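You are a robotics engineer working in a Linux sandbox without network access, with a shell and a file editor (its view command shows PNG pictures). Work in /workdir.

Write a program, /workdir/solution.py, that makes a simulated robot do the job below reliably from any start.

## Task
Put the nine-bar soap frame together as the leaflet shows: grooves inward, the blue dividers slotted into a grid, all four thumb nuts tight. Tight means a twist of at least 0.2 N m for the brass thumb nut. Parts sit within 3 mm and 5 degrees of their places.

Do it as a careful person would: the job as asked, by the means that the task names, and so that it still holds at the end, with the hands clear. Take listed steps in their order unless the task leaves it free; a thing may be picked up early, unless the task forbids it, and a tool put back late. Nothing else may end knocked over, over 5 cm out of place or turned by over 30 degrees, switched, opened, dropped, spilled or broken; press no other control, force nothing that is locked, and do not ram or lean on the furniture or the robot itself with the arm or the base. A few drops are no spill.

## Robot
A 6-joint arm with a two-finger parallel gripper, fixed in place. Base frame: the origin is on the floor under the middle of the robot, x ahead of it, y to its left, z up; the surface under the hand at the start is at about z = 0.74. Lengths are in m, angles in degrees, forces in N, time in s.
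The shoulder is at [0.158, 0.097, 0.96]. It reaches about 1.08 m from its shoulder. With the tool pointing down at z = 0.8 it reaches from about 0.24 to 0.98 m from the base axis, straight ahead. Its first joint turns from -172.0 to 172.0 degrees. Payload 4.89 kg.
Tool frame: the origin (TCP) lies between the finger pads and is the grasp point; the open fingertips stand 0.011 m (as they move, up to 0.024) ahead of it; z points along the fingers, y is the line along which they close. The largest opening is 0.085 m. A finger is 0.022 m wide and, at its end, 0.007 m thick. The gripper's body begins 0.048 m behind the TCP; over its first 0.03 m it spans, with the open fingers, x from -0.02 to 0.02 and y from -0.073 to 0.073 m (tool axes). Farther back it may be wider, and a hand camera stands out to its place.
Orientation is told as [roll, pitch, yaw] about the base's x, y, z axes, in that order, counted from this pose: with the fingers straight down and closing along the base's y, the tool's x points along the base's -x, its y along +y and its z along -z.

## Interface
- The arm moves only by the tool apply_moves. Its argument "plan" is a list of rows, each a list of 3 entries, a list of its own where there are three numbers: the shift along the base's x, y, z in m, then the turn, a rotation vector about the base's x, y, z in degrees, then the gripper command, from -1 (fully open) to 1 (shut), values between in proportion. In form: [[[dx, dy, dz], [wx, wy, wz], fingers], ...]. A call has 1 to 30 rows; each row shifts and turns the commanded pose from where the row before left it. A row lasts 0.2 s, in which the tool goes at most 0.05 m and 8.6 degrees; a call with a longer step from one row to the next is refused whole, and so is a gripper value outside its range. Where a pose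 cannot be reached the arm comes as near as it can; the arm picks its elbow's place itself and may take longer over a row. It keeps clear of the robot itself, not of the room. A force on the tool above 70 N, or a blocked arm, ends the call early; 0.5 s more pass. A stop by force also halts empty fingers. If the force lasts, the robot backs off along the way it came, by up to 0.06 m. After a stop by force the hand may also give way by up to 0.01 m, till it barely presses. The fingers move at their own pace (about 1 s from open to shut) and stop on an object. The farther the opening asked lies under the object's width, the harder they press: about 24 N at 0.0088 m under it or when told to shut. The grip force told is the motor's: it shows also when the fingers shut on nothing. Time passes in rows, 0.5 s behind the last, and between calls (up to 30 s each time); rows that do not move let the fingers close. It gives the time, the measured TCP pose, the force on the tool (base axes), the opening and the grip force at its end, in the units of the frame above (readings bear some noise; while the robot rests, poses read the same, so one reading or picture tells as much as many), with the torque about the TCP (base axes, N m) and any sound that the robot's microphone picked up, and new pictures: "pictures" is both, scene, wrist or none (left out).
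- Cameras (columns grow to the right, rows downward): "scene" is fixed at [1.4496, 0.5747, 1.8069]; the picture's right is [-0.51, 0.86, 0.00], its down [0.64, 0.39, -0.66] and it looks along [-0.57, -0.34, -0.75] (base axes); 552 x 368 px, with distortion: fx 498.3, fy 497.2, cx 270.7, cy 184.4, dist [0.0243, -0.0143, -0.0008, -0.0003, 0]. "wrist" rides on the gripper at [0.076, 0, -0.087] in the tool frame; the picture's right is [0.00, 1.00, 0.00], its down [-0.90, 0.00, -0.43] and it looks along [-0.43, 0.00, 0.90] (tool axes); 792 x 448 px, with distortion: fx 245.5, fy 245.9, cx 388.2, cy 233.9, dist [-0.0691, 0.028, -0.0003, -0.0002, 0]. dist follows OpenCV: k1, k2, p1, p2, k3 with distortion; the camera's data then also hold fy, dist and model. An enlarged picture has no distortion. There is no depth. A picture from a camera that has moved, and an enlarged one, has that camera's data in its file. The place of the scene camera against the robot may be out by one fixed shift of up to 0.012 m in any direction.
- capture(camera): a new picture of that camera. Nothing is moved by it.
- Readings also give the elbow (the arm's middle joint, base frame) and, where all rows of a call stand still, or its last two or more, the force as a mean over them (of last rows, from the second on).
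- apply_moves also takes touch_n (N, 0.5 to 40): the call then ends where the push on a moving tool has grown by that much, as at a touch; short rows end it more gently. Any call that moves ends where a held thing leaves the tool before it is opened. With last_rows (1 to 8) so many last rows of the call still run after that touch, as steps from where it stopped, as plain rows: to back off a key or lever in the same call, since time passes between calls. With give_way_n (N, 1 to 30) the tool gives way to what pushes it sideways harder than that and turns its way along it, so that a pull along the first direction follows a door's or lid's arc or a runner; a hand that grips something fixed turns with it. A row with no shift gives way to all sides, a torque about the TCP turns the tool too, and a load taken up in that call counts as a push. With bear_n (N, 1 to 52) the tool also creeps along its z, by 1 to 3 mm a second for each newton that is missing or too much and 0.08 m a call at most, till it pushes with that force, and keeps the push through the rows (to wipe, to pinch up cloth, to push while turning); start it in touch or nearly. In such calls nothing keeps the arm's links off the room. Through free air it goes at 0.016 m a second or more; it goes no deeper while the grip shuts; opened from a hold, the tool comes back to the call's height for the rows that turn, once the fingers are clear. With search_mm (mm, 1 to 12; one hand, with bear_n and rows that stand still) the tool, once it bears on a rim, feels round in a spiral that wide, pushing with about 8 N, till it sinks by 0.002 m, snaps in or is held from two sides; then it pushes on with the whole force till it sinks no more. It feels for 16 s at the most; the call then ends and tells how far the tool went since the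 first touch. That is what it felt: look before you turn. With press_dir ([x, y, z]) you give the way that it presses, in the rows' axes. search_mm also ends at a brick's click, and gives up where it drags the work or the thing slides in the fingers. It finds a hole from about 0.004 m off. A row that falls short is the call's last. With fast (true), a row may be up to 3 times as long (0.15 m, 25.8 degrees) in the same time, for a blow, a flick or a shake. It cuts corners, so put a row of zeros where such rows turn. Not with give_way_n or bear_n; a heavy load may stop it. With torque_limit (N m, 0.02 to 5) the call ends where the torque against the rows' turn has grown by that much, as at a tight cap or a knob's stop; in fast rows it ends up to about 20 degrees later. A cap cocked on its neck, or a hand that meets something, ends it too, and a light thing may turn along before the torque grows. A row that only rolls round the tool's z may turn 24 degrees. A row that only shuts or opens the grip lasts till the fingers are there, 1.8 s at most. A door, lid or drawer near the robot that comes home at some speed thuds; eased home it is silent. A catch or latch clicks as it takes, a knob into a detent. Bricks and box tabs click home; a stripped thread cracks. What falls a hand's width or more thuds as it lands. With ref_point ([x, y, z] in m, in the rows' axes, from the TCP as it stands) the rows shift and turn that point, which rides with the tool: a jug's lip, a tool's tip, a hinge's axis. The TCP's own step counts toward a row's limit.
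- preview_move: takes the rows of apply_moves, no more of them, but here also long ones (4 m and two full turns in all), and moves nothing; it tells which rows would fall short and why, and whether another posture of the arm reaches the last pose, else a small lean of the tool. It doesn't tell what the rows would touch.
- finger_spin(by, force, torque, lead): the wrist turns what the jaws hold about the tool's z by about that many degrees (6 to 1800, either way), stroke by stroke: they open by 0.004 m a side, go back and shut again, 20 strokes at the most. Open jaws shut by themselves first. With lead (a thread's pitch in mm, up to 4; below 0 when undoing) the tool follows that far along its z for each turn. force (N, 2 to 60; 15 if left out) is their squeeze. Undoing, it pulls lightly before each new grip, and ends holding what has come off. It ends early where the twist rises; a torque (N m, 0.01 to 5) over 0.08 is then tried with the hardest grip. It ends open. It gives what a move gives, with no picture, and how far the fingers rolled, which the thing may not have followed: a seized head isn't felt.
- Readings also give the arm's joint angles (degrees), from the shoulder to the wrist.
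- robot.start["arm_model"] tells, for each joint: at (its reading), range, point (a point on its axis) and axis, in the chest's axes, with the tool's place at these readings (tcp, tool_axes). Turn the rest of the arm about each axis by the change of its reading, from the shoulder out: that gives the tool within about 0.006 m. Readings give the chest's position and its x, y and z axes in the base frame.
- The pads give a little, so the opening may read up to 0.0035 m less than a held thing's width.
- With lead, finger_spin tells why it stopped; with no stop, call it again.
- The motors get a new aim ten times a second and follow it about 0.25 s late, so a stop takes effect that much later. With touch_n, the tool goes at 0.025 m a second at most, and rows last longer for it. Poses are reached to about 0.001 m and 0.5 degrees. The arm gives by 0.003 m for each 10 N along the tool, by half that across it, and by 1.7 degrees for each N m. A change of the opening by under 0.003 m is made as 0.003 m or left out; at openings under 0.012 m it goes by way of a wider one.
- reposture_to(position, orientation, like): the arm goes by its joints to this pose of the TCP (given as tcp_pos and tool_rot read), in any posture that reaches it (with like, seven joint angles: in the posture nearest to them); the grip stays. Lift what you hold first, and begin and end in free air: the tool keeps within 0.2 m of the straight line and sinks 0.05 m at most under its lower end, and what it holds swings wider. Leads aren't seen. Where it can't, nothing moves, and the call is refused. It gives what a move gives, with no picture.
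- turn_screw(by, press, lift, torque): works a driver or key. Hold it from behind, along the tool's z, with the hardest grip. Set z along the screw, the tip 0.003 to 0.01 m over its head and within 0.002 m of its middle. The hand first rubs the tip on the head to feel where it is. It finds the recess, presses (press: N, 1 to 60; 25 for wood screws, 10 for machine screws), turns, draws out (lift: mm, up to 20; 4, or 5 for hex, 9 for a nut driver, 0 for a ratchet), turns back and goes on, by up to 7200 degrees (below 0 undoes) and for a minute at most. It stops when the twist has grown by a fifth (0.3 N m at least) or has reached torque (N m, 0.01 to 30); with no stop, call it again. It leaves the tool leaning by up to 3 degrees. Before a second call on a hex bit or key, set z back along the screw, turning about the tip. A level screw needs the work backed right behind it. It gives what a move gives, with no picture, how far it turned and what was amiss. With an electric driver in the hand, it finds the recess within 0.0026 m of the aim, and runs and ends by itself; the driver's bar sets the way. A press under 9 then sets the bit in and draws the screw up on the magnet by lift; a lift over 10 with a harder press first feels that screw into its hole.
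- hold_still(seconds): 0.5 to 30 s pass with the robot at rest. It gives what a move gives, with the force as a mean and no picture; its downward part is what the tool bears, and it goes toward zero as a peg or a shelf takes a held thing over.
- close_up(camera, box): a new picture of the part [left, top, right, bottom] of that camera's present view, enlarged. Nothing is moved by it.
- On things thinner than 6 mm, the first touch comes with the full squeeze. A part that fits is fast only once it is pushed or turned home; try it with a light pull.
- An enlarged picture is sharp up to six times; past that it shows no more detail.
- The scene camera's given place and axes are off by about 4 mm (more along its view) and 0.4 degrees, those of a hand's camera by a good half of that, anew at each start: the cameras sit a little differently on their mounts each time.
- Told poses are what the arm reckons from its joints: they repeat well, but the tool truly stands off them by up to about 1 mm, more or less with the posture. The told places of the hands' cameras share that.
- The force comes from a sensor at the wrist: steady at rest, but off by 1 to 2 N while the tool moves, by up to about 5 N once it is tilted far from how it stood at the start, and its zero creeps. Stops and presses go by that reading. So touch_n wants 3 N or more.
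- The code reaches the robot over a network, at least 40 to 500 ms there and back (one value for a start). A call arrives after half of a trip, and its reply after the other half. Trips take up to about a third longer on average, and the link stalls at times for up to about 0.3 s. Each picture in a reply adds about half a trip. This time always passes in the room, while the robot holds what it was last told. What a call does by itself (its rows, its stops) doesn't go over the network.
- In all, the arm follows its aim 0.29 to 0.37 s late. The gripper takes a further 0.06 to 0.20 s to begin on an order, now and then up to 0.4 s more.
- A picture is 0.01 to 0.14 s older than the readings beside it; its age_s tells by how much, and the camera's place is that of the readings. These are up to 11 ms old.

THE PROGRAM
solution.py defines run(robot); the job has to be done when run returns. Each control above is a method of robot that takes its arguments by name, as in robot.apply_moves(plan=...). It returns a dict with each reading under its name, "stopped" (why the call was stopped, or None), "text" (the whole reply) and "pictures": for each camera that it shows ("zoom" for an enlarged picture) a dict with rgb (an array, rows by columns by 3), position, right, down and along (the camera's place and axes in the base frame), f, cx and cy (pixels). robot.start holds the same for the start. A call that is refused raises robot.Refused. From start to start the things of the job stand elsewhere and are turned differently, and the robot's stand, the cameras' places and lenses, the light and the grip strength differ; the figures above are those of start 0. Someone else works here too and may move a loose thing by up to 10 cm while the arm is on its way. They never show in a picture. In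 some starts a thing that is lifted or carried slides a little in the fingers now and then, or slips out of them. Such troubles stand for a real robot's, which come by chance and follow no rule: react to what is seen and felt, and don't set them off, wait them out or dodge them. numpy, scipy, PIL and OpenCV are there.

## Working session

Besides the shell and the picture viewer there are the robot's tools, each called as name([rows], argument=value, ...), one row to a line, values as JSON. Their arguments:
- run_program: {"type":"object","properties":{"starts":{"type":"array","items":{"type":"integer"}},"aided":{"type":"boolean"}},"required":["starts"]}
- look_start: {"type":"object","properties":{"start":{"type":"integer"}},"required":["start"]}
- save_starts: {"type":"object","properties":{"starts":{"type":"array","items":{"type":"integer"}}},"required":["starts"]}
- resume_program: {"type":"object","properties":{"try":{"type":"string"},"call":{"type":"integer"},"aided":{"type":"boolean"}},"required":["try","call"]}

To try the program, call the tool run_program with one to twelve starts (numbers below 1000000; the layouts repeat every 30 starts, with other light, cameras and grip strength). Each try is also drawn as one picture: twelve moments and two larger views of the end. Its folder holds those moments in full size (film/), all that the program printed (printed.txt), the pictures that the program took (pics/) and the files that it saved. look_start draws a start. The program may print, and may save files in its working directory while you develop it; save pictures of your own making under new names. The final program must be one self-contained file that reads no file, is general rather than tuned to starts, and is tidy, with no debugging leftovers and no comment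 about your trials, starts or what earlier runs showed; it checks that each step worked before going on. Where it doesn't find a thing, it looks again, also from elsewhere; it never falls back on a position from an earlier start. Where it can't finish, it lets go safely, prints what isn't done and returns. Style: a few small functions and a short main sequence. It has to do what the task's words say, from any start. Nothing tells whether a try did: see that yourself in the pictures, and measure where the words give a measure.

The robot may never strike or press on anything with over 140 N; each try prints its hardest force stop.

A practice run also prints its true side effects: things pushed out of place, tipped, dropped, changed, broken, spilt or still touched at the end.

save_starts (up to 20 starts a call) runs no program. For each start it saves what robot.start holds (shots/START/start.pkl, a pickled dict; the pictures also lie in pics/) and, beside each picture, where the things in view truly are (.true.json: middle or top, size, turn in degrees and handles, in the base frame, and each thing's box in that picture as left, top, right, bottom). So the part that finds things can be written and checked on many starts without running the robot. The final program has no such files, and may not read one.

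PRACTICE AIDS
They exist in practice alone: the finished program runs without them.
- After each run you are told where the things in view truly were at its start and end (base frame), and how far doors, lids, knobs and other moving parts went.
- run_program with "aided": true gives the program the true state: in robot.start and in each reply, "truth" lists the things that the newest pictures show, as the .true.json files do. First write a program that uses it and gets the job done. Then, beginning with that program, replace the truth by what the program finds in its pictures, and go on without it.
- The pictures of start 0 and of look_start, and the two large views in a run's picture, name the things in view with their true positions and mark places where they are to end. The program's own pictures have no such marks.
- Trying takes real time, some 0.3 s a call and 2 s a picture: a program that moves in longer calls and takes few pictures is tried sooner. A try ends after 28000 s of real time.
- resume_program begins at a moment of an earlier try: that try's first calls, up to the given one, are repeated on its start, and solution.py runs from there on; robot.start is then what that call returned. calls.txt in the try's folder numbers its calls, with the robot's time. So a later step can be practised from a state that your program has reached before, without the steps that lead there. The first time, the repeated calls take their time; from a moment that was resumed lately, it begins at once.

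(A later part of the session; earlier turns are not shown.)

```bash
cd /workdir/dev; cat p7_bench.py
```

```text
# ---------------------------------------------------------------- what lies on the table

ON_TABLE = (5, 5, 0.01, 0.01, 0.01, 3)
ANY_WAY = (2, 2, 3, 1, 2, 1)


class Trouble(Exception):
    """A step did not work."""


def best_way_round(views, part, others=(), reach=4 * MM):
    """Fits a part that may have slid on the table; a standing wall is tried with its grooves to either side."""
    ways = [part.flipped((0, 0, yaw)) for yaw in ((0, 180) if part.shape in WALLS and is_level(part.pose) else (0,))]
    spread = (*ON_TABLE[:5], 0.01 if part.shape is NUT else ON_TABLE[5])
    matches = [fit(views, [way], spread, reach, others, pose(part.middle())) for way in ways]
    best = np.argmax([match.mean() for match in matches])
    part.pose = ways[best].pose
    return matches[best].min()


def mottle(view, base):
    """How uneven the picture is where the base's plain dark top would be."""
    shades = from_above(view, carry(base.pose, grid_about((0, 0), 0.08, 0.01, 0))).mean(axis=-1)
    return shades.std() / shades.mean()


def soap_points(views, centre, others):
    """Points on top of the pink soap bars that lie about the kit."""
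    top = grid_about(centre, 0.6, 4 * MM, TABLE_Z + SOAP_HEIGHT * MM)
    pink, other = False, False
    for view, points in product(views, (top, top - (SOAP_HEIGHT - 5) * MM * UP)):
        colours, shown = from_above(view, points), view.shows(points, others)
        is_pink = colours @ np.float32(PINK) > 0.07 * colours.sum(axis=-1) + 5
        pink, other = pink | (shown & is_pink & (points is top)), other | (shown & ~is_pink)
    return top[pink & ~other]


def find_leaflet(views, base):
    """The leaflet's face, which leans back from its foot beside the base, in a list; or an empty list."""
    found = []
    for side in (0, 180):
        spot = base.pose @ level(0, 0, 0, side) @ pose((0, 0.28, 0))
        found += search(views, LEAFLET_FOOT, place_of(spot), 0.15, 3 * MM, others=[base.box()],
                        yaws=yaw_of(spot) + np.arange(-16, 17), most=1)
    found.sort(key=lambda hit: -hit[0])
    note('leaflet', [(round(float(f[0]), 2), show(f[1].pose @ pose((0, .0965, 0)))) for f in found])  #DBG
    face = pose(turn=(LEAFLET_SLOPE, 0, 0)) @ pose((0, LEAFLET.size[1] * MM / 2, 0))
    return [Part(LEAFLET, foot.pose @ face) for _, foot in found[:1]]


def holder_on(floor):
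    """The parts of the dividers' holder whose floor has this pose."""
    rise = (HOLDER_RAIL.rest - HOLDER_FLOOR.rest) * MM
    return [Part(HOLDER_FLOOR, floor), *(Part(HOLDER_RAIL, floor @ pose((x, 0, rise))) for x in (-0.056, 0.056))]


class Bench:
    """The base, the parts fitted to it, the parts that wait, and what else stands in the way.

    last_pose is that of the part last handled, and misses are the tool's poses in the grasps at it that failed.
    """

    def __init__(self, robot):
        self.arm = Arm(robot)
        self.eye = Eye(self.arm)
        self.base, self.fitted, self.loose, self.held = None, [], [], None
        self.last_pose, self.misses = np.eye(4), []
        self.leaflet, self.holder, self.soap, self.places = [], [], np.zeros((0, 3)), []

    @property
    def frame(self):
        return [self.base, *self.fitted]

    def free_seats(self, shape):
        return [seat for seat in shape.seats if not any(part.seat is seat for part in self.fitted)]

    def waiting(self, shape):
        return [part for part in self.loose if part.shape is shape]

    def missing(self, shape):
        in_hand = self.held is not None and self.held.shape is shape
        return len(self.free_seats(shape)) - len(self.waiting(shape)) - in_hand

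    def boxes(self, but=None):
        return [part.box() for part in self.frame + self.loose if part is not but]

    def obstacles(self, but=None):
        studs = [(x * MM, y * MM, z * MM) for x, y in STUDS for z in range(2, STUD_HEIGHT + 1, 3)]
        boxes = [part.box() for part in self.fitted + self.loose + self.leaflet + self.holder if part is not but]
        boxes.append(Part(BASE, moved(self.base.pose, -7 * MM * UP)).box())
        points = np.vstack([self.soap, carry(self.base.pose, studs), *(box.surface() for box in boxes)])
        return Obstacles(cKDTree(points), self.base.box())

    def is_clear(self, tool, obstacles):
        """Tells whether the hand and what it holds keep away from all things, and above the kit unless with a nut."""
        points = carry(tool, hand_points(self.held.width if self.held else self.arm.opening))
        if self.held:
            points = np.vstack([points, Part(self.held.shape, tool @ self.held.grip).box().surface(0.01)])
        floor = NUT_Z if self.held and self.held.shape is NUT else CLEAR_Z
        return (points[:, 2].min() > floor and obstacles.gaps(points, 0.02).min() > 12 * MM
                and obstacles.gaps(self.arm.posture(tool).links, 0.07).min() > LINK_RADIUS)

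    def travel(self, goal):
        """Goes up as far as is needed to clear everything, across, and down to the goal."""
        arm, obstacles = self.arm, self.obstacles()
        for height in np.arange(min(arm.aim[2, 3], goal[2, 3]), 1.2, 0.01):
            corners = [arm.within_reach(moved(tool, (height - tool[2, 3]) * UP)) if tool[2, 3] < height else tool
                       for tool in (arm.aim, goal)]
            if all(self.is_clear(tool, obstacles) for tool in [corners[0], *arm.path(*corners, 0.015)]):
                break
        if height > max(0.93, arm.aim[2, 3], goal[2, 3]): note('  high', height)  #DBG
        stopped = arm.move(*corners, goal, step=0.02 if self.held else 0.04)
        if stopped == FELL_SHORT:
            stopped = arm.move(corners[1], goal, step=0.02)
        if stopped:
            raise Trouble(f"the arm was stopped on its way: {stopped}")

    def look(self, points=None):
        """A picture from the hand, in which what it holds counts as blocking the view."""
        view = self.eye.look(points)
        if self.held:
            view.blockers.append(Part(self.held.shape, self.arm.tool @ self.held.grip).box())
        return view

    def looks_from(self, stations, z, points=None, centre=None):
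        """Pictures from over these stations (x, y and the hand's yaw, along the base's axes) round it or a centre.

        The hand stays over the kit, since what stands behind the leaflet is not known.
        """
        offset = np.zeros(3) if centre is None else carry(inverse(self.base.pose), centre)
        centre = carry(self.base.pose, np.clip(offset, (-0.4, -0.22, 0), (0.4, 0.22, 0)))
        swing = self.arm.posture(hand_down(centre, 0)).swing
        base = level(*centre, swing + wrapped(yaw_of(self.base.pose) - swing, 180))
        if self.arm.posture(self.arm.aim).roll > 0:
            stations = stations[::-1]
        views = []
        for x, y, yaw in stations:
            self.travel(self.arm.within_reach(hand_down((*carry(base, (x, y, 0))[:2], z), yaw_of(base) + yaw)))
            views.append(self.look(points))
        return views

    def overview(self, centre=None, points=None):
        return self.looks_from([(0, 0, 90), (0, 0, 0), (0, 0, -90)], OVER_LEAFLET_Z, points, centre)

    def frame_points(self):
        return self.base.corners(5, (0, STUD_HEIGHT))

    def find_base(self):
        """Finds the base in the scene's picture, and then from above. Returns the views from above, or None."""
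        scene = View(self.arm.robot.capture(camera="scene")["pictures"]["scene"])
        hits = search([scene], BASE, self.arm.shoulder + (0.25, 0, 0), 0.9, 6 * MM)
        hits = sorted(((score - mottle(scene, part), part) for score, part in hits), key=lambda hit: -hit[0])
        for self.base in [part for score, part in hits if score > hits[0][0] - 0.1]:
            views = self.overview()
            found = [(fit([view], [part], (5, 5, 5, 0.01, 0.01, 3), 5 * MM).min(), part) for view in views
                     for _, part in search([view], BASE, place_of(self.base.pose), 0.13, 3 * MM, most=2)]
            match, part = max(found, key=lambda hit: hit[0], default=(0, None))
            note('base', [round(float(m), 2) for m, _ in found])  #DBG
            if match > MATCH:
                self.base = Part(BASE, level(*place_of(part.pose)[:2], TABLE_Z + BASE.rest * MM, yaw_of(part.pose)))
                return views
        return None

    def calibrate(self, high):
        """Fits the mount of the hand's camera to these views of the base and to closer ones."""
        low = self.looks_from([(0.04, 0, 90), (-0.02, 0, 0), (-0.04, 0, -90)], LOW_LOOK_Z, self.frame_points())
        for reach in (8 * MM, 2 * MM):
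            fit(high + low, [self.base], ON_TABLE, reach, calibrate=True)
        match = min(match_of([view], [self.base]).mean() for view in high + low)
        note('calibrated', round(match, 2), show(self.base.pose), change_of(low[0].mount))  #DBG
        self.eye.mount = low[0].mount if match > 0.3 else np.eye(4)
        return match > 0.3

    def survey(self):
        """Finds the base, calibrates the hand's camera on it, and finds all the rest."""
        for _ in range(3):
            self.arm.rise_to(OVER_LEAFLET_Z)
            with suppress(Trouble):
                if (views := self.find_base()) and self.calibrate(views):
                    break
        else:
            raise Trouble("the frame's base was not found")
        self.leaflet = find_leaflet(views, self.base)
        self.take_stock(views, self.find_standing, (*WALLS, NUT))
        self.find_holder(views)
        self.soap = soap_points(views, place_of(self.base.pose), self.boxes())
        self.places = [place_of(part.pose) for part in self.loose if part.shape not in DIVIDERS]

    def find_holder(self, views):
        """Finds the dividers, which hide each other from afar, from right above them; and so their holder."""
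        for _, guess in self.sightings(views, LONG_DIVIDER, 0.48)[:3]:
            close = self.overview(guess.middle(), guess.corners(125))
            for shape in DIVIDERS:
                self.find_standing(close, shape, 0.12, guess.middle())
            if dividers := [part for part in self.loose if part.shape in DIVIDERS]:
                x, y, _ = np.mean([part.middle() for part in dividers], axis=0)
                self.holder = holder_on(level(x, y, TABLE_Z + HOLDER_FLOOR.rest * MM, yaw_of(dividers[0].pose)))
                return

    def follow_holder(self, views):
        """Follows the dividers' holder, which is light and may have been pushed."""
        for floor in self.holder[:1]:
            trials = [Part(HOLDER_FLOOR, floor.pose @ pose((0, shift * MM, 0))) for shift in (0, -10, 10, -20, 20)]
            matches = [fit(views, [trial], ON_TABLE, 8 * MM, self.boxes()).mean() for trial in trials]
            note('holder', np.array(matches), show(trials[np.argmax(matches)].pose))  #DBG
            if max(matches) > GOOD_MATCH:
                self.holder = holder_on(trials[np.argmax(matches)].pose)

    def take_stock(self, views, find, shapes=KIT):
        """Looks for the parts that are missing: in these views, and then from all round the base."""
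        for station in [None, (0.25, 0, 0), (-0.25, 0, 0), (0, 0.2, 0), (0, -0.2, 0)]:
            views = self.overview(carry(self.base.pose, station)) if station else views
            for shape in shapes:
                find(views, shape)
            if not any(self.missing(shape) for shape in shapes):
                break

    def find_lost(self, place):
        """Looks for the parts that are missing, however they lie, and first round this place."""
        if any(self.missing(shape) for shape in KIT):
            self.take_stock(self.overview(place), self.find_strays)

    def forget_moved(self, views):
        """Follows the loose parts in the views, and forgets those that are no longer there."""
        for part in list(self.loose):
            others = self.boxes(but=part) + [leaflet.box() for leaflet in self.leaflet]
            showing = [view for view in views if view.shows(place_of(part.pose)[None], others)[0]]
            if len(showing) > 1 and part.shows_a_face() and best_way_round(showing, part, others) < MATCH:
                note('moved', part.shape.name, show(part.pose))  #DBG
                self.loose.remove(part)

    def find_strays(self, views, shape):
        """Adds the unknown parts of this shape, however they lie; each is borne out by closer pictures."""
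        mistakes = []
        while self.missing(shape) > 0 and len(mistakes) < (3 if shape is NUT else 1):
            known = self.fitted + self.loose + self.leaflet
            if not (guess := stray_part(views, shape, place_of(self.base.pose), 0.4, known + mistakes)):
                break
            close = self.overview(guess.middle(), guess.corners(25, (15, -15 - shape.size[2])))
            if part := stray_part(close, shape, guess.middle(), 0.05, known, surely=True):
                if shape in WALLS and abs(part.pose[2, 1]) > TURNED_UP:
                    part = as_it_fell(close, part, self.last_pose)
                come_to_rest(part)
                self.adopt(part)
            else:
                mistakes.append(guess)

    def adopt(self, part):
        """Counts a part that has fallen into its seat as fitted, and any other as loose."""
        for seat in self.free_seats(part.shape):
            place = self.base.pose @ seat
            x, y, z, *turn = change_of(inverse(place) @ part.pose)
            askew = np.hypot(*turn[:2]) > 8 or (part.shape is not NUT and abs(turn[2]) > 5)
            if part.shape in DIVIDERS:
                askew = tilt_of(part.pose) > 8 or abs(wrapped(yaw_of(part.pose) - yaw_of(place), 180)) > 5
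            if np.hypot(x, y) < 4 and z < 10 and not askew:
                part.seat, part.pose = seat, place
        (self.loose if part.seat is None else self.fitted).append(part)
        note('found', part.shape.name, part.middle() / MM, turn_of(part.pose), 'SEATED' * (part.seat is not None))  #DBG

    def sightings(self, views, shape, half, centre=None):
        """Where the views seem to show a standing part that isn't known yet, as (score, Part), best first."""
        centre = place_of(self.eye.tool_in(views[0])) if centre is None else centre
        screen, found = [part.box() for part in self.leaflet], []
        for score, part in search(views, shape, centre, half, 2 * MM, others=screen, most=14):
            if all(other.box().distance(part.box().surface(0.01)).min() > 2 * MM for other in self.fitted + self.loose):
                shifts = (0, -8, 8, -16, 16) if shape in DIVIDERS else (0,)
                trials = [Part(shape, part.pose @ pose((shift * MM, 0, 0))) for shift in shifts]
                matches = [best_way_round(views, trial, self.boxes()) for trial in trials]
                found.append((score + max(matches), trials[np.argmax(matches)]))
        found.sort(key=lambda hit: -hit[0])
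        note('search', shape.name, [(round(float(score), 2), show(part.pose)) for score, part in found[:self.missing(shape) + 1]])  #DBG
        return found

    def find_standing(self, views, shape, half=0.48, centre=None):
        """Adds the missing parts of this shape that stand as they were laid out."""
        if self.missing(shape) > 0:
            hits = self.sightings(views, shape, half, centre)[:self.missing(shape)]
            self.loose += [part for score, part in hits if score > (1.33 if shape in (END_WALL, NUT) else 1.1)]

    def refit_frame(self, views):
        """Follows the frame as a whole and then each part in its play. Returns how well the whole matches."""
        before = self.base.pose  #DBG
        match = fit(views, self.frame, (3, 3, 0.5, 0.02, 0.02, 1), 3 * MM, [part.box() for part in self.loose])
        note('frame', match, change_of(inverse(before) @ self.base.pose))  #DBG
        for part in self.fitted if match.max() > MATCH else ():
            before = part.pose  #DBG
            fit(views, [part], (0.5, 0.5, 0.05, 0.01, 0.01, 0.2), 1.5 * MM, self.boxes(but=part))
            note('   ', part.shape.name, change_of(inverse(before) @ part.pose)[[0, 1, 5]], change_of(inverse(self.base.pose @ part.seat) @ part.pose)[[0, 1, 2, 5]])  #DBG
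        return match

    def shift_frame(self, motion):
        for part in self.frame:
            part.pose = motion @ part.pose

    def find_frame(self, views):
        """Follows the frame to where it now stands, even if it has been moved."""
        mark = (self.fitted or [self.base])[0]
        last = mark.pose
        if self.refit_frame(views).min() > MATCH:
            return
        for _, guess in search(views, mark.shape, place_of(last), 0.15, 3 * MM, z=last[2, 3],
                               yaws=yaw_of(last) + np.arange(-45, 46)):
            self.shift_frame(guess.pose @ inverse(mark.pose))
            if self.refit_frame(views).min() > MATCH:
                return
        self.shift_frame(last @ inverse(mark.pose))
        raise Trouble("the frame is not to be seen")

    def seat_pose(self, shape, seat):
        """Where a part belongs: its ends follow the grooves of the walls as these really stand."""
        place = self.base.pose @ seat
        guides = [part for part in self.fitted if part.shape is (END_WALL if shape is LONG_DIVIDER else LONG_WALL)]
        if shape in (LONG_WALL, NUT):
            return place
        ends = []
        for end in carry(place, [(side * shape.size[0] * MM / 2, 0, 0) for side in (-1, 1)]):
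            guide = min(guides, key=lambda part: part.box().distance(end))
            ends.append(carry(guide.pose @ inverse(self.base.pose @ guide.seat), end))
        x, y, _ = ends[1] - ends[0]
        return level(*np.mean(ends, axis=0)[:2], place[2, 3], np.degrees(np.arctan2(y, x)))
```

```bash
cd /workdir/dev; cat p8_job.py
```

```text
# ---------------------------------------------------------------- taking a part

def descend(arm, distance, step, touch, sway=0.0):
    """Lowers the tool till it has gone this far or touches, circling by sway. Returns how far it went."""
    start = arm.tool[2, 3]
    first = arm.tool  #DBG
    drops = np.linspace(0, max(distance, 0), int(max(distance, 0) / step) + 2)[1:]
    poses = [moved(arm.aim, (sway * np.cos(k), sway * np.sin(k), -drop)) for k, drop in enumerate(drops)]
    arm.follow(poses + 2 * [moved(arm.aim, -drops[-1] * UP)], touch_n=touch)
    note('  descend %.1f of %.1f' % ((start - arm.tool[2, 3]) / MM, distance / MM), arm.reply['stopped'] and arm.reply['stopped'][:18], arm.reply['ft_force'], arm.reply['wrist_torque'], change_of(inverse(first) @ arm.tool))  #DBG
    return start - arm.tool[2, 3]


def holds(arm, part):
    return -4 * MM < arm.width - part.width < 2.5 * MM and arm.width > 1 * MM


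def check_hold(bench):
    if not holds(bench.arm, bench.held):
        raise Trouble(f"the {bench.held.shape.name} is no longer in the hand")


def measure_grip(bench):
    """Fits the held part to the hand's picture. Returns how far it had turned in the fingers, in degrees.

    One picture tells a part's slant only if it is a long wall, and how far it has slid out of the fingers
    unless it is a short divider, whose end lies straight under the camera.
    """
    check_hold(bench)
    arm, part = bench.arm, bench.held
    before, top = part.grip, carry(part.grip, Part(part.shape, np.eye(4)).corners(0, (0, -15)))
    view = bench.eye.look(carry(arm.tool, np.maximum(top, (-0.02, -1, -1))))
    tool, best = bench.eye.tool_in(view), MATCH
    slants, slant_spread = ((0, -4, 4, -8, 8), 3) if part.shape is LONG_WALL else ((0,), 0.05)
    sinks, sink_spread = ((0,), 0.05) if part.shape is SHORT_DIVIDER else ((0, 6, 14, 22), 5)
    for sink, slant in product(sinks, slants):
        trial = Part(part.shape, tool @ pose((0, 0, sink * MM), (0, slant, 0)) @ before)
        match = fit([view], [trial], (0.3, 1, sink_spread, 0.3, slant_spread, 0.5), 4 * MM, about=tool).mean()
        if match > best:
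            best, part.grip = match, inverse(tool) @ trial.pose
        if best > 0.85:
            break
    note('grip', round(best, 2), change_of(inverse(before) @ part.grip), 'now', place_of(part.grip) / MM, 'width %.1f' % (arm.width / MM))  #DBG
    return tilt_of(inverse(before) @ part.grip)


def bother(arm, tool):
    """How far the hand has to turn and to go to this pose, with its last joint kept away from its stops."""
    now, then = arm.posture(arm.aim), arm.posture(tool)
    way = np.linalg.norm(place_of(tool) - place_of(arm.aim))
    return abs(then.roll - now.roll) + 3 * max(abs(then.roll) - 110, 0) + 200 * way if then.is_possible() else np.inf


def ways_to_seat(bench, shape, grip):
    """The free seats at which the arm can hold a part so gripped, each with the grip as it applies."""
    turns = (0,) if shape in WALLS else (0, 180) if shape in DIVIDERS else range(0, 360, 15)
    ways = []
    for seat, turn in product(bench.free_seats(shape), turns if lean_of(grip) < 36 else ()):
        turned = grip @ level(0, 0, 0, turn)
        tools = [moved(bench.base.pose @ seat, rise * MM * UP) @ inverse(turned) for rise in (0, shape.entry + 20)]
        ways.append((max(bother(bench.arm, tool) for tool in tools), (seat, turned)))
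    return cheapest_first(ways)


def plan(bench, part):
    """The price and the best grasp for a loose part.

    One that has just missed, or that the arm can't bring to a seat, is second choice.
    """
    def surcharge(tool, grip):
        missed = sum(np.linalg.norm(place_of(tool) - place_of(miss)) < 12 * MM and abs(tool[:3, 1] @ miss[:3, 1]) > 0.9
                     for miss in bench.misses)
        detour = 0 if ways_to_seat(bench, part.shape, grip) else 150 if part.shape in DIVIDERS else 12
        return 60 * missed + detour

    return best_grasp(bench.arm, part, bench.obstacles(but=part), surcharge)


def look_again(bench, part, grasp):
    """Follows a loose part in a new picture, and the grasp with it."""
    before = Part(part.shape, part.pose)
    view = bench.look(part.corners(15, (0,) if is_level(part.pose) else (0, -part.shape.size[2])))
    is_seen = part.shows_a_face() and unit(place_of(view.pose) - part.middle())[2] > 0.3
    match = best_way_round([view], part, bench.boxes(but=part)) if is_seen else 1
    turn = wrapped(turn_of(part.pose @ inverse(before.pose))[2], 180)
    note('approach', part.shape.name, (grasp.along, grasp.tip, grasp.rake), 'room %.0f cost %.0f' % (grasp.room, grasp.cost), round(match, 2), show(part.pose), (part.middle() - before.middle()) / MM, round(turn, 2), 'w %.0f' % (grasp.width() / MM))  #DBG
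    if match < MATCH:
        raise Trouble(f"the {part.shape.name} is no longer where it was seen")
    grasp.box = Box(level(*part.middle(), turn) @ pose(-before.middle()) @ grasp.box.pose, grasp.box.half)


def close_on(arm, part, grasp):
    """Shuts the fingers. A part that has to roll into line with them is given room for that by a slow rise."""
    part.home, part.square = part.pose, is_level(part.pose)
    part.width, part.grip = grasp.width(), grasp.grip(part, arm.tool)
    arm.set_opening(0)
    note('  closed', arm.width, arm.reply['gripper_force'], arm.reply['ft_force'], arm.reply['wrist_torque'])  #DBG
    for _ in range(abs(grasp.tip) // 5):
        if arm.width > part.width + 0.5 * MM:
            arm.move(moved(arm.aim, 6 * MM * UP), step=2 * MM)
            note('  rose', arm.width, arm.reply['gripper_force'], arm.reply['ft_force'], arm.reply['stopped'])  #DBG
    if not holds(arm, part):
        raise Trouble(f"the fingers did not get hold of the {part.shape.name}")


def take(bench, part, grasp):
    """Brings the open hand round a loose part, shuts it there and lifts."""
    arm = bench.arm
    tool, arm.opening = grasp.hand()
    bench.travel(backed(tool, LIFT))
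    bench.loose.remove(part)
    look_again(bench, part, grasp)
    tool, opening = grasp.hand()
    arm.settle(backed(tool, 0.045), (0.6, 0.3, 1.0, 0.3, 0.3, 0.2))
    try:
        arm.move(backed(arm.aim, -0.045), step=4 * MM, touch_n=6)
        if np.linalg.norm(place_of(arm.tool) - place_of(tool)) > 4 * MM:
            raise Trouble(f"the fingers met something on their way to the {part.shape.name}")
        look_again(bench, part, grasp)
        tool = arm.aim
        close_on(arm, part, grasp)
    except Trouble:
        arm.move(tool, step=4 * MM, touch_n=6) if arm.opening == 0 else None
        arm.set_opening(opening)
        arm.move(backed(arm.aim, LIFT), step=0.01)
        raise
    bench.held = part
    arm.rise_to(arm.aim[2, 3] + (0.03 if part.shape is NUT else LIFT), step=0.01)
    note('  lifted', arm.width, arm.reply['stopped'], arm.reply['ft_force'], arm.reply['wrist_torque'])  #DBG
    measure_grip(bench) if lean_of(part.grip) < 36 else check_hold(bench)


def drag_clear(bench, tool, way):
    """Presses the shut fingertips on a part that can't be grasped, and drags it to where there is more room."""
    arm = bench.arm
    note('drag', way, place_of(tool), yaw_and_lean(tool))  #DBG
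    arm.opening, bench.misses = 0, []
    bench.travel(backed(tool, LIFT))
    arm.move(tool, step=4 * MM, touch_n=5)
    descend(arm, 0.015, 1 * MM, 5)
    arm.move(moved(arm.aim, way), step=3 * MM, bear_n=10, press_dir=[0, 0, -1], touch_n=8)
    note('  dragged', arm.reply['tcp_pos'], arm.reply['ft_force'], arm.reply['stopped'])  #DBG
    arm.aim = arm.tool
    arm.move(backed(arm.aim, LIFT), step=0.01)


def pick(bench, shape):
    """Takes the loose part of this shape that is nearest and easiest to get at; first one that lies on the frame."""
    above_base, plans = block(bench.base.pose, (-145, 145), (-100, 100), (0, 100)), []
    for part in bench.waiting(shape):
        (price, grasp), distance = plan(bench, part), above_base.distance(part.box().surface(0.01)).min()
        plans.append((price + (100 * distance if distance > 0 else -1000), grasp, part))
    if not plans:
        raise Trouble(f"no {shape.name} is to be seen")
    _, grasp, part = min(plans, key=lambda plan: plan[0])
    bench.last_pose = part.pose
    drag = (not grasp or len(bench.misses) > 1) and best_drag(bench.arm, part, bench.obstacles(but=part))
    if drag or not grasp:
        if drag:
            drag_clear(bench, *drag)
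        bench.loose.remove(part)
        raise Trouble(f"the {shape.name} lay where it could not be grasped")
    if not is_level(part.pose):
        bench.misses.append(grasp.hand()[0])
    take(bench, part, grasp)
    bench.misses = []


def let_go(bench):
    arm = bench.arm
    arm.set_opening(bench.held.width + 11 * MM)
    arm.move(backed(arm.aim, 0.04), step=0.01)
    bench.held = None


def spots_for(bench, shape):
    """Level places on which a part may be set down, to be taken anew."""
    if shape is NUT:
        return [level(x, y, TABLE_Z, yaw) for x, y, _ in bench.places for yaw in range(0, 360, 30)]
    if shape in WALLS:
        return [bench.base.pose @ level(0, 0, 0, yaw) for yaw in (15, -15, 165, -165)]
    if shape is LONG_DIVIDER:
        ledges = LONG_WALL.seats
    else:
        ledges = [seat @ pose((0, y, 0)) for seat in bench.free_seats(shape) for y in (0.015, -0.01, -0.035)]
    return [bench.base.pose @ ledge @ level(0, 0, 0, yaw) for ledge in ledges for yaw in (0, 180)]


def best_place(bench):
    """Where the held part is best set down, so that the next grasp gets it nearer to its seat."""
    arm, part, obstacles = bench.arm, bench.held, bench.obstacles()
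    places = [(price, spot @ stance) for price, stance in stances(part.shape) for spot in spots_for(bench, part.shape)
              if price or part.shape not in DIVIDERS]
    places.append((300, part.home))
    choices = []
    for price, place in places + [(price + 40, moved(place, 3 * MM * UP)) for price, place in places]:
        tool, placed = place @ inverse(part.grip), Part(part.shape, place)
        is_free = all(other.box().distance(placed.box().surface(0.01)).min() > 8 * MM for other in bench.loose)
        if lean_of(tool) < MOST_LEAN_AT_REST and is_free:
            price += tightness(arm, tool, part.width + 11 * MM, placed, obstacles)
            price += bother(arm, tool) / 20 if part.shape is NUT else 0
            choices.append((price + abs(abs(arm.posture(tool).roll) - 90) / 50, placed))
    least, best = np.inf, None
    for price, placed in sorted(choices, key=lambda choice: choice[0])[:40]:
        if 100 <= price < least - 30:
            price += min(plan(bench, placed)[0], 500)
        elif best:
            break
        if price < least:
            least, best = price, placed
    if not best:
        raise Trouble(f"there is no room to set the {part.shape.name} down")
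    note('set down', part.shape.name, round(least), best.middle() / MM, turn_of(best.pose))  #DBG
    return best.pose


def set_down(bench):
    """Sets the held part down.

    If it touches early, it has slid along the fingers. A nut that is not stood upright may roll or topple.
    """
    arm, part = bench.arm, bench.held
    place = best_place(bench)
    tool = place @ inverse(part.grip)
    bench.travel(moved(tool, 0.02 * UP))
    descend(arm, 0.03, 1 * MM, 4)
    check_hold(bench)
    slide = np.clip((arm.tool[2, 3] + 1 * MM - tool[2, 3]) / -tool[2, 2], 0, 8 * MM)
    part.pose = moved(place, slide * tool[:3, 2] * (1, 1, 0))
    note('  early %.1f' % ((arm.tool[2, 3] - tool[2, 3]) / MM))  #DBG
    come_to_rest(part)
    let_go(bench)
    if part.shape is NUT and not is_level(place):
        bench.find_lost(part.middle())
    else:
        bench.loose.append(part)


# ---------------------------------------------------------------- fitting a part

def level_in_hand(bench):
    """Presses the held divider on top of a wall, which sets it square in the fingers."""
    arm, part = bench.arm, bench.held
    height = part.shape.size[2] * MM
    spots = [wall.pose @ level(0, -2 * MM, height, yaw) for wall in bench.fitted for yaw in (0, 180)
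             if wall.shape in WALLS and wall.shape.size[0] > part.shape.size[0]]
    spot = min(spots, key=lambda spot: bother(arm, moved(spot, 0.07 * UP) @ inverse(part.grip)))
    bench.travel(moved(spot, 0.07 * UP) @ inverse(part.grip))
    descend(arm, 0.085, 1.5 * MM, 7)
    check_hold(bench)
    part.square, part.grip = True, inverse(arm.tool) @ spot
    note('levelled', place_of(part.grip) / MM)  #DBG
    measure_grip(bench)


def tool_over(bench, seat, height):
    """The pose of the tool that holds its part this high over the seat."""
    return moved(bench.seat_pose(bench.held.shape, seat), height * UP) @ inverse(bench.held.grip)


def carry_round(bench, seat, height):
    """Takes the held nut low round the frame, and then slowly in over its stud: it could not be got out of a cell."""
    arm, obstacles = bench.arm, bench.obstacles()
    (x, y, _), (stud_x, stud_y, _) = carry(inverse(bench.base.pose), place_of(arm.aim)), place_of(seat)
    lane, end = np.copysign(0.16, y), np.copysign(0.2, stud_x)
    corners = [(x, lane)] if abs(y) < 0.13 else []
    for corner in corners + ([(stud_x, lane)] if lane * stud_y > 0 else [(end, lane), (end, stud_y)]):
        places = [bench.base.pose @ level(*corner, z * MM) for z in range(30, 121, 10)]
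        tools = [arm.within_reach(place @ inverse(bench.held.grip)) for place in places]
        bench.travel(next((tool for tool in tools if bench.is_clear(tool, obstacles)), tools[-1]))
    measure_grip(bench)
    arm.rise_to(tool_over(bench, seat, height)[2, 3])
    if arm.move(tool_over(bench, seat, height), step=5 * MM, touch_n=6):
        raise Trouble("a thumb nut did not get over its stud")


def hover(bench, seat, height):
    """Holds the part exactly this high over its seat."""
    arm, is_nut = bench.arm, bench.held.shape is NUT
    if is_nut:
        carry_round(bench, seat, height)
    else:
        bench.travel(arm.within_reach(tool_over(bench, seat, height + 0.045)))
    if bench.refit_frame([bench.look(bench.frame_points())]).max() < MATCH:
        raise Trouble("the frame is no longer where it was seen")
    if not is_nut:
        arm.move(tool_over(bench, seat, height + 0.012), step=0.01)
    measure_grip(bench)
    arm.settle(tool_over(bench, seat, height))


def lower_wall(bench, seat, sway):
    """Lowers the held wall into its seat, unless it catches. Tells whether it went in."""
    arm, shape = bench.arm, bench.held.shape
    depth = (shape.entry + 5) * MM
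    hover(bench, seat, depth)
    gone = descend(arm, 12 * MM, 0.5 * MM if sway else 1 * MM, 8 if sway else 4, sway)
    if gone < 10 * MM or measure_grip(bench) > 0.6:
        return False
    gone += descend(arm, depth - gone - 5 * MM, 2.5 * MM, 8)
    gone += descend(arm, depth - gone + 2 * MM, 1 * MM, 5)
    if gone < depth - 2 * MM and (shape is LONG_WALL or gone > depth - 9 * MM):
        gone += arm.press(10, give_way_n=2)
    return gone > depth - 9 * MM


def lower_divider(bench, seat, sway):
    """Lowers the held divider into its seat. One that catches stops farther short than one that has slid unseen."""
    arm, shape = bench.arm, bench.held.shape
    depth = (shape.entry + 15) * MM
    hover(bench, seat, depth)
    gone = descend(arm, depth - 40 * MM, 0.7 * MM if sway else 1.5 * MM, 8, sway)
    gone += descend(arm, depth - gone - 10 * MM, 2 * MM, 8)
    gone += descend(arm, depth - gone + 4 * MM, 1 * MM, 6)
    return gone > depth - (30 if shape is SHORT_DIVIDER else 14) * MM


def lower_nut(bench, seat, sway):
    """Lowers the held nut over its stud, onto the start of the thread. Tells whether it got there."""
    depth = (NUT.entry + 5 - THREAD) * MM
    hover(bench, seat, depth + THREAD * MM)
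    gone = descend(bench.arm, depth + 2 * MM, 0.5 * MM if sway else 1 * MM, 5, sway)
    if gone < depth - 2.5 * MM:
        gone += bench.arm.press(8, search_mm=4)
    return depth - 2.5 * MM < gone < depth + 4 * MM


def draw_within_reach(bench):
    """Slides the frame nearer, by the end wall in the hand, if the arm could not stand over all the studs."""
    arm = bench.arm
    over_studs = [hand_down(carry(bench.base.pose @ seat, 0.045 * UP), 0) for seat in NUT.seats]
    shortfall = 10 * MM - min(arm.posture(tool).slack for tool in over_studs)
    if shortfall > 0:
        along, start = bench.base.pose[:3, 0], place_of(arm.tool)
        way = np.sign(along @ (arm.shoulder - start)) * (1.1 * shortfall + 3 * MM)
        arm.move(moved(arm.aim, way * along), step=2 * MM)
        note('dragged', shortfall, place_of(arm.tool) - start, arm.reply['ft_force'], arm.reply['stopped'])  #DBG
        motion = pose((place_of(arm.tool) - start) * (1, 1, 0))
        bench.shift_frame(motion)
        bench.held.pose = motion @ bench.held.pose


def screw_down(bench, nut):
    """Runs a nut down its stud till it is tight enough, and turns on till it is quite tight or the fingers slip."""
    arm, top = bench.arm, place_of(nut.pose)
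    yaw = arm.posture(hand_down(top, 0)).swing + 75
    arm.opening = 0.04
    bench.travel(hand_down(top + 0.045 * UP, yaw))
    seen = Part(NUT, moved(nut.pose, THREAD * MM / 2 * UP))
    match = fit([bench.look(seen.corners(15))], [seen], (0.5, 0.5, 4, 1, 1, 0.01), 5 * MM).mean()
    note('on stud', round(match, 2), change_of(inverse(nut.pose) @ seen.pose))  #DBG
    if match < MATCH:
        bench.fitted.remove(nut)
        raise Trouble("a thumb nut is not on its stud")
    for height in (18, 15, 14, 14, 14, 14):
        arm.settle(hand_down(top + height * MM * UP, yaw), (0.4, 0.4, 1.0, 0.3, 0.3, 5))
        nut.tight = arm.spin(1800, TIGHT_ENOUGH) >= TIGHT_ENOUGH
        if nut.tight or arm.width < 0.03:
            break
    if nut.tight:
        arm.spin(150, TIGHT)
    arm.set_opening(0.04)
    arm.move(moved(arm.aim, 0.04 * UP), step=0.01)
    if not nut.tight:
        raise Trouble("a thumb nut does not get tight")


def is_plain(part):
    """Tells whether a held wall or nut was taken from where it stood level, and a wall square and near its middle."""
    x, _, z = place_of(part.grip) / MM
    return part.square and (part.shape is NUT or abs(x) < 20 and -16 < z < 4 and lean_of(part.grip) < 4)


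def get_ready(bench, shape):
    """Gets a part into the hand so that it can be fitted, and returns its seat.

    One that is awkwardly held is set down and taken anew.
    """
    for _ in range(7):
        if not bench.held:
            pick(bench, shape)
        part = bench.held
        if shape in DIVIDERS and lean_of(part.grip) < 36 and not part.square:
            level_in_hand(bench)
        if (shape in DIVIDERS or is_plain(part)) and (ways := ways_to_seat(bench, shape, part.grip)):
            seat, part.grip = ways[0]
            return seat
        set_down(bench)
    raise Trouble(f"no good grip on the {shape.name}")


def install(bench, shape):
    """Takes a part and fits it. Where it catches, it is squared in the hand and felt in, circling ever wider."""
    arm = bench.arm
    lower = lower_wall if shape in WALLS else lower_divider if shape in DIVIDERS else lower_nut
    for sway in (0, 1.0, 1.5, 2.0):
        seat = get_ready(bench, shape)
        went_in = lower(bench, seat, sway * MM)
        check_hold(bench)
        if went_in:
            break
        arm.rise_to(LOW_LOOK_Z + 0.03, step=0.005)
        level_in_hand(bench) if shape in DIVIDERS else set_down(bench)
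    else:
        raise Trouble(f"the {shape.name} does not go into its place")
    part = bench.held
    part.seat, part.pose = seat, bench.seat_pose(shape, seat)
    if shape is NUT:
        part.pose = moved(part.pose, (place_of(arm.tool @ part.grip) - place_of(part.pose)) * (1, 1, 0))
    if shape is END_WALL:
        draw_within_reach(bench)
    let_go(bench)
    bench.fitted.append(part)
    if shape is NUT:
        screw_down(bench, part)


# ---------------------------------------------------------------- checking the work

def sits_home(bench, part, views):
    """Tells whether the views show a fitted part down in its seat."""
    seen = Part(part.shape, part.pose)
    match = fit(views, [seen], ANY_WAY, 4 * MM, bench.boxes(but=part))
    ends = carry(inverse(bench.base.pose @ part.seat) @ seen.pose, Part(part.shape, np.eye(4)).corners(0))
    note('check', part.shape.name, match, change_of(inverse(bench.base.pose @ part.seat) @ seen.pose), ends[:, 2] / MM)  #DBG
    return match.min() > MATCH and ends[:, 2].max() < 2 * MM


def press_home(bench, part):
    """Presses on both ends of a fitted wall or divider. Tells whether they are felt at the height of the seat."""
    arm, heights = bench.arm, []
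    arm.opening = 0
    for side in (-1, 1):
        spot = carry(bench.base.pose @ part.seat, (side * 0.36 * part.shape.size[0] * MM, 0, 0))
        swing = arm.posture(hand_down(spot, 0)).swing
        tool = hand_down(spot + fingertip(0) * MM * UP, swing + wrapped(yaw_of(part.pose) + 90 - swing, 180))
        bench.travel(moved(tool, 0.075 * UP))
        descend(arm, 0.085, 2 * MM, 15)
        heights.append(arm.tool[2, 3] - tool[2, 3])
    note('pressed', part.shape.name, np.array(heights) / MM)  #DBG
    return np.abs(heights).max() < 2.5 * MM


def inspect(bench):
    """Looks at the frame from both sides, and sets right what does not sit home."""
    bench.arm.opening = 0
    views = bench.looks_from([(0.05, 0.03, 90), (-0.05, -0.03, -90)], 0.96, bench.frame_points())
    bench.find_frame(views)
    for part in list(bench.fitted):
        if part.shape is NUT and not (sits_home(bench, part, views) and part.tight):
            screw_down(bench, part)
        elif part.shape is not NUT and not (sits_home(bench, part, views) or press_home(bench, part)):
            bench.fitted.remove(part)
            bench.loose.append(Part(part.shape, part.pose))
            fit(views, bench.loose[-1:], ANY_WAY, 4 * MM)
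            raise Trouble(f"a {part.shape.name} does not sit in its place")


def start_afresh(bench):
    """After a trouble: looks anew at the frame and the loose parts, and for lost ones first where the hand was."""
    scene = place_of(bench.arm.tool)
    if bench.held and not holds(bench.arm, bench.held):
        bench.last_pose, bench.held = bench.arm.tool @ bench.held.grip, None
    if not bench.held:
        bench.arm.opening = 0
    views = bench.overview()
    bench.find_frame(views)
    bench.forget_moved(views)
    bench.find_lost(scene)
    bench.follow_holder(views)


def complete(bench, shape):
    """One step of the leaflet: fits all parts of this shape and checks them. Gives up on a trouble that persists."""
    troubles = Counter()
    while max(troubles.values(), default=0) < 5:
        try:
            if troubles:
                start_afresh(bench)
            for kind in KIT[:KIT.index(shape) + 1]:
                while bench.free_seats(kind):
                    install(bench, kind)
            return inspect(bench)
        except Trouble as trouble:
            print("Trouble:", trouble)
            note('TROUBLE', trouble)  #DBG
            troubles[str(trouble), len(bench.fitted)] += 1
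    raise Trouble(f"the {shape.name}s are not all in place")


def withdraw(bench):
    """Puts down what the hand still holds, and takes the hand up and out of the way."""
    if bench.held and holds(bench.arm, bench.held):
        try:
            set_down(bench)
        except Trouble as trouble:
            print("Trouble:", trouble)
    bench.arm.rise_to(1.0)


def run(robot):
    bench = Bench(robot)
    steps = list(KIT)
    try:
        bench.survey()
        while steps:
            complete(bench, steps[0])
            del steps[0]
        print("The frame is together, and all four thumb nuts are tight.")
    except (Trouble, robot.Refused) as trouble:
        print(f"Stopped: {trouble}. Not done: the", ", ".join(f"{shape.name}s" for shape in steps))
    withdraw(bench)
```

run_program(starts=[66,71,65,67], aided=true)

```text
start 66: the program ran to its end; ended at 729 s after 192 calls; force stops 0; side effects: none; picture: runs/033_start66/film.png
truly, at the start (base frame, m): frame base middle [0.795, 0.003, 0.779], turned -175.0 degrees; long wall middle [1.002, -0.016, 0.765], turned 92.0 degrees; end wall middle [0.839, -0.181, 0.765], turned -21.0 degrees; long divider strip middle [0.58, -0.007, 0.78], turned -81.0 degrees; short divider strip middle [0.514, -0.018, 0.78], turned -81.0 degrees; long wall middle [1.054, 0.029, 0.765], turned 87.0 degrees; end wall middle [0.649, -0.18, 0.765], turned -158.0 degrees; long divider strip middle [0.546, -0.013, 0.78], turned -81.0 degrees; short divider strip middle [0.48, -0.024, 0.78], turned -81.0 degrees; brass thumb nut middle [0.831, 0.178, 0.748], turned 92.0 degrees; brass thumb nut middle [0.895, 0.17, 0.748], turned 93.0 degrees; brass thumb nut middle [0.568, 0.151, 0.748],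 turned -60.0 degrees; brass thumb nut middle [0.639, 0.153, 0.748], turned 118.0 degrees; divider holder middle [0.53, -0.015, 0.752], turned -171.0 degrees
truly, at the end (base frame, m): frame base middle [0.795, 0.003, 0.779], turned -175.0 degrees; long wall middle [0.803, -0.085, 0.781], turned 5.0 degrees; end wall middle [0.839, -0.181, 0.765], turned -21.0 degrees; long divider strip middle [0.58, -0.007, 0.78], turned -81.0 degrees; short divider strip middle [0.514, -0.018, 0.78], turned -81.0 degrees; long wall middle [1.092, 0.033, 0.75], turned 89.0 degrees; long divider strip middle [0.546, -0.013, 0.78], turned -81.0 degrees; short divider strip middle [0.48, -0.024, 0.78], turned -81.0 degrees; brass thumb nut middle [0.831, 0.178, 0.748], turned 92.0 degrees; brass thumb nut middle [0.895, 0.17, 0.748], turned 93.0 degrees; brass thumb nut middle [0.568, 0.151, 0.748], turned -60.0 degrees; brass thumb nut middle [0.639, 0.153, 0.748], turned 118.0 degrees; rose clay soap bar middle [1.229, -0.04, 0.77], turned -178.0 degrees; rose clay soap bar middle [1.236, 0.02, 0.77], turned 179.0 degrees; rose clay soap bar middle [1.231, 0.08, 0.77], turned 178.0 degrees; rose clay soap bar middle [1.23, -0.1, 0.77], turned -180.0 degrees
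Trouble: the long wall is no longer in the hand
Trouble: the long wall lay where it could not be grasped
Trouble: the long wall lay where it could not be grasped
Trouble: the long wall lay where it could not be grasped
Trouble: the long wall lay where it could not be grasped
Trouble: the long wall lay where it could not be grasped
Stopped: the long walls are not all in place. Not done: the long walls, end walls, long dividers, short dividers, thumb nuts

start 71: the program ran to its end; ended at 1463 s after 388 calls; force stops 0; side effects: none; picture: runs/033_start71/film.png
truly, at the start (base frame, m): frame base middle [0.726, -0.046, 0.779], turned -180.0 degrees; long wall middle [0.948, -0.056, 0.765], turned 97.0 degrees; end wall middle [1.096, -0.075, 0.765], turned -78.0 degrees; long divider strip middle [0.521, -0.076, 0.78], turned -85.0 degrees; short divider strip middle [0.455, -0.081, 0.78], turned -85.0 degrees; long wall middle [1.01, -0.142, 0.765], turned -87.0 degrees; end wall middle [0.689, -0.207, 0.765], turned 2.0 degrees; long divider strip middle [0.488, -0.079, 0.78], turned -85.0 degrees; short divider strip middle [0.421, -0.084, 0.78], turned -85.0 degrees; brass thumb nut middle [0.489, 0.081, 0.748], turned 164.0 degrees; brass thumb nut middle [0.903, 0.123, 0.748], turned 162.0 degrees; brass thumb nut middle [0.82, 0.118, 0.748], turned -77.0 degrees; brass thumb nut middle [0.439, 0.059, 0.748], turned 170.0 degrees; divider holder middle [0.471, -0.08, 0.752], turned -175.0 degrees; leaflet middle [0.746, -0.403, 0.873], turned 171.0 degrees
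truly, at the end (base frame, m): frame base middle [0.726, -0.046, 0.779], turned -180.0 degrees; long wall middle [0.728, -0.135, 0.781], turned 0.0 degrees; end wall middle [0.615, -0.047, 0.781], turned -90.0 degrees; long divider strip middle [0.728, -0.073, 0.788], turned -180.0 degrees; short divider strip middle [0.692, -0.047, 0.788], turned -90.0 degrees; long wall middle [0.726, 0.042, 0.781], turned -180.0 degrees; end wall middle [0.84, -0.046, 0.781], turned 90.0 degrees; long divider strip middle [0.727, -0.021, 0.788], turned 0.0 degrees; short divider strip middle [0.762, -0.047, 0.788], turned -89.0 degrees; brass thumb nut middle [0.595, 0.041, 0.814], turned 137.0 degrees; brass thumb nut middle [0.858, -0.133, 0.814], turned 96.0 degrees; brass thumb nut middle [0.857, 0.043, 0.814], turned -110.0 degrees; brass thumb nut middle [0.596, -0.135, 0.814], turned 134.0 degrees; divider holder middle [0.473, -0.08, 0.752], turned -175.0 degrees; leaflet middle [0.746, -0.403, 0.873], turned 171.0 degrees
Trouble: the long divider is no longer in the hand
The frame is together, and all four thumb nuts are tight.

start 65: the program ran to its end; ended at 1589 s after 400 calls; force stops 0; side effects: none; picture: runs/033_start65/film.png
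truly, at the start (base frame, m): frame base middle [0.756, -0.099, 0.779], turned 179.0 degrees; long wall middle [0.941, -0.094, 0.765], turned 90.0 degrees; end wall middle [0.979, -0.201, 0.765], turned -91.0 degrees; long divider strip middle [0.546, -0.098, 0.78], turned -90.0 degrees; short divider strip middle [0.479, -0.098, 0.78], turned -90.0 degrees; long wall middle [1.061, -0.116, 0.765], turned 109.0 degrees; end wall middle [0.521, -0.25, 0.765], turned -3.0 degrees; long divider strip middle [0.512, -0.098, 0.78], turned -90.0 degrees; short divider strip middle [0.445, -0.098, 0.78], turned -90.0 degrees; brass thumb nut middle [0.719, 0.066, 0.748], turned -41.0 degrees; brass thumb nut middle [0.713, -0.248, 0.748], turned 172.0 degrees; brass thumb nut middle [0.564, 0.048, 0.748], turned -140.0 degrees; brass thumb nut middle [0.628, 0.061, 0.748], turned -100.0 degrees
truly, at the end (base frame, m): frame base middle [0.756, -0.098, 0.779], turned 179.0 degrees; long wall middle [0.755, -0.186, 0.781], turned -1.0 degrees; end wall middle [0.869, -0.1, 0.781], turned 89.0 degrees; long divider strip middle [0.757, -0.072, 0.788], turned -1.0 degrees; short divider strip middle [0.721, -0.097, 0.788], turned -91.0 degrees; long wall middle [0.758, -0.009, 0.781], turned 179.0 degrees; end wall middle [0.644, -0.096, 0.781], turned -91.0 degrees; long divider strip middle [0.756, -0.124, 0.788], turned 179.0 degrees; short divider strip middle [0.791, -0.098, 0.788], turned -91.0 degrees; brass thumb nut middle [0.885, -0.189, 0.814], turned -34.0 degrees; brass thumb nut middle [0.623, -0.183, 0.814], turned 142.0 degrees; brass thumb nut middle [0.889, -0.013, 0.814], turned -125.0 degrees; brass thumb nut middle [0.627, -0.007, 0.814], turned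 -125.0 degrees; leaflet middle [0.694, -0.395, 0.873], turned 178.0 degrees; divider holder middle [0.497, -0.098, 0.752], turned -180.0 degrees; rose clay soap bar middle [1.181, -0.02, 0.77], turned 178.0 degrees
The frame is together, and all four thumb nuts are tight.

start 67: the program ran to its end; ended at 1776 s after 467 calls; force stops 0; side effects: none; picture: runs/033_start67/film.png
truly, at the start (base frame, m): frame base middle [0.817, 0.056, 0.779], turned -169.0 degrees; long wall middle [1.033, 0.042, 0.765], turned -94.0 degrees; end wall middle [0.913, -0.113, 0.765], turned 5.0 degrees; long divider strip middle [0.588, -0.036, 0.78], turned -79.0 degrees; short divider strip middle [0.523, -0.049, 0.78], turned -79.0 degrees; long wall middle [1.106, -0.024, 0.765], turned -83.0 degrees; end wall middle [0.729, -0.127, 0.765], turned -22.0 degrees; long divider strip middle [0.555, -0.043, 0.78], turned -79.0 degrees; short divider strip middle [0.489, -0.056, 0.78], turned -79.0 degrees; brass thumb nut middle [0.527, 0.1, 0.748], turned 43.0 degrees; brass thumb nut middle [0.823, 0.22, 0.748], turned 88.0 degrees; brass thumb nut middle [0.606, 0.184, 0.748], turned -74.0 degrees; brass thumb nut middle [0.475, 0.201, 0.748], turned -35.0 degrees
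truly, at the end (base frame, m): frame base middle [0.817, 0.056, 0.779], turned -169.0 degrees; long wall middle [0.834, -0.031, 0.781], turned 11.0 degrees; end wall middle [0.929, 0.077, 0.781], turned 101.0 degrees; long divider strip middle [0.813, 0.082, 0.788], turned 10.0 degrees; short divider strip middle [0.783, 0.049, 0.788], turned -79.0 degrees; long wall middle [0.802, 0.142, 0.781], turned -170.0 degrees; end wall middle [0.707, 0.036, 0.781], turned -80.0 degrees; long divider strip middle [0.823, 0.031, 0.788], turned -170.0 degrees; short divider strip middle [0.852, 0.063, 0.788], turned -79.0 degrees; brass thumb nut middle [0.962, -0.007, 0.814], turned -4.0 degrees; brass thumb nut middle [0.93, 0.166, 0.814], turned 55.0 degrees; brass thumb nut middle [0.672, 0.118, 0.814], turned -165.0 degrees; brass thumb nut middle [0.705, -0.055, 0.814], turned -69.0 degrees; leaflet middle [0.829, -0.302, 0.873], turned -176.0 degrees; divider holder middle [0.541, -0.046, 0.752], turned -169.0 degrees; rose clay soap bar middle [1.231, 0.13, 0.77], turned 178.0 degrees
Trouble: the thumb nut is no longer where it was seen
Trouble: the arm was stopped on its way: stopped in row 9: the held thing left the tool; the commanded pose is now the measured one
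The frame is together, and all four thumb nuts are tight.
```

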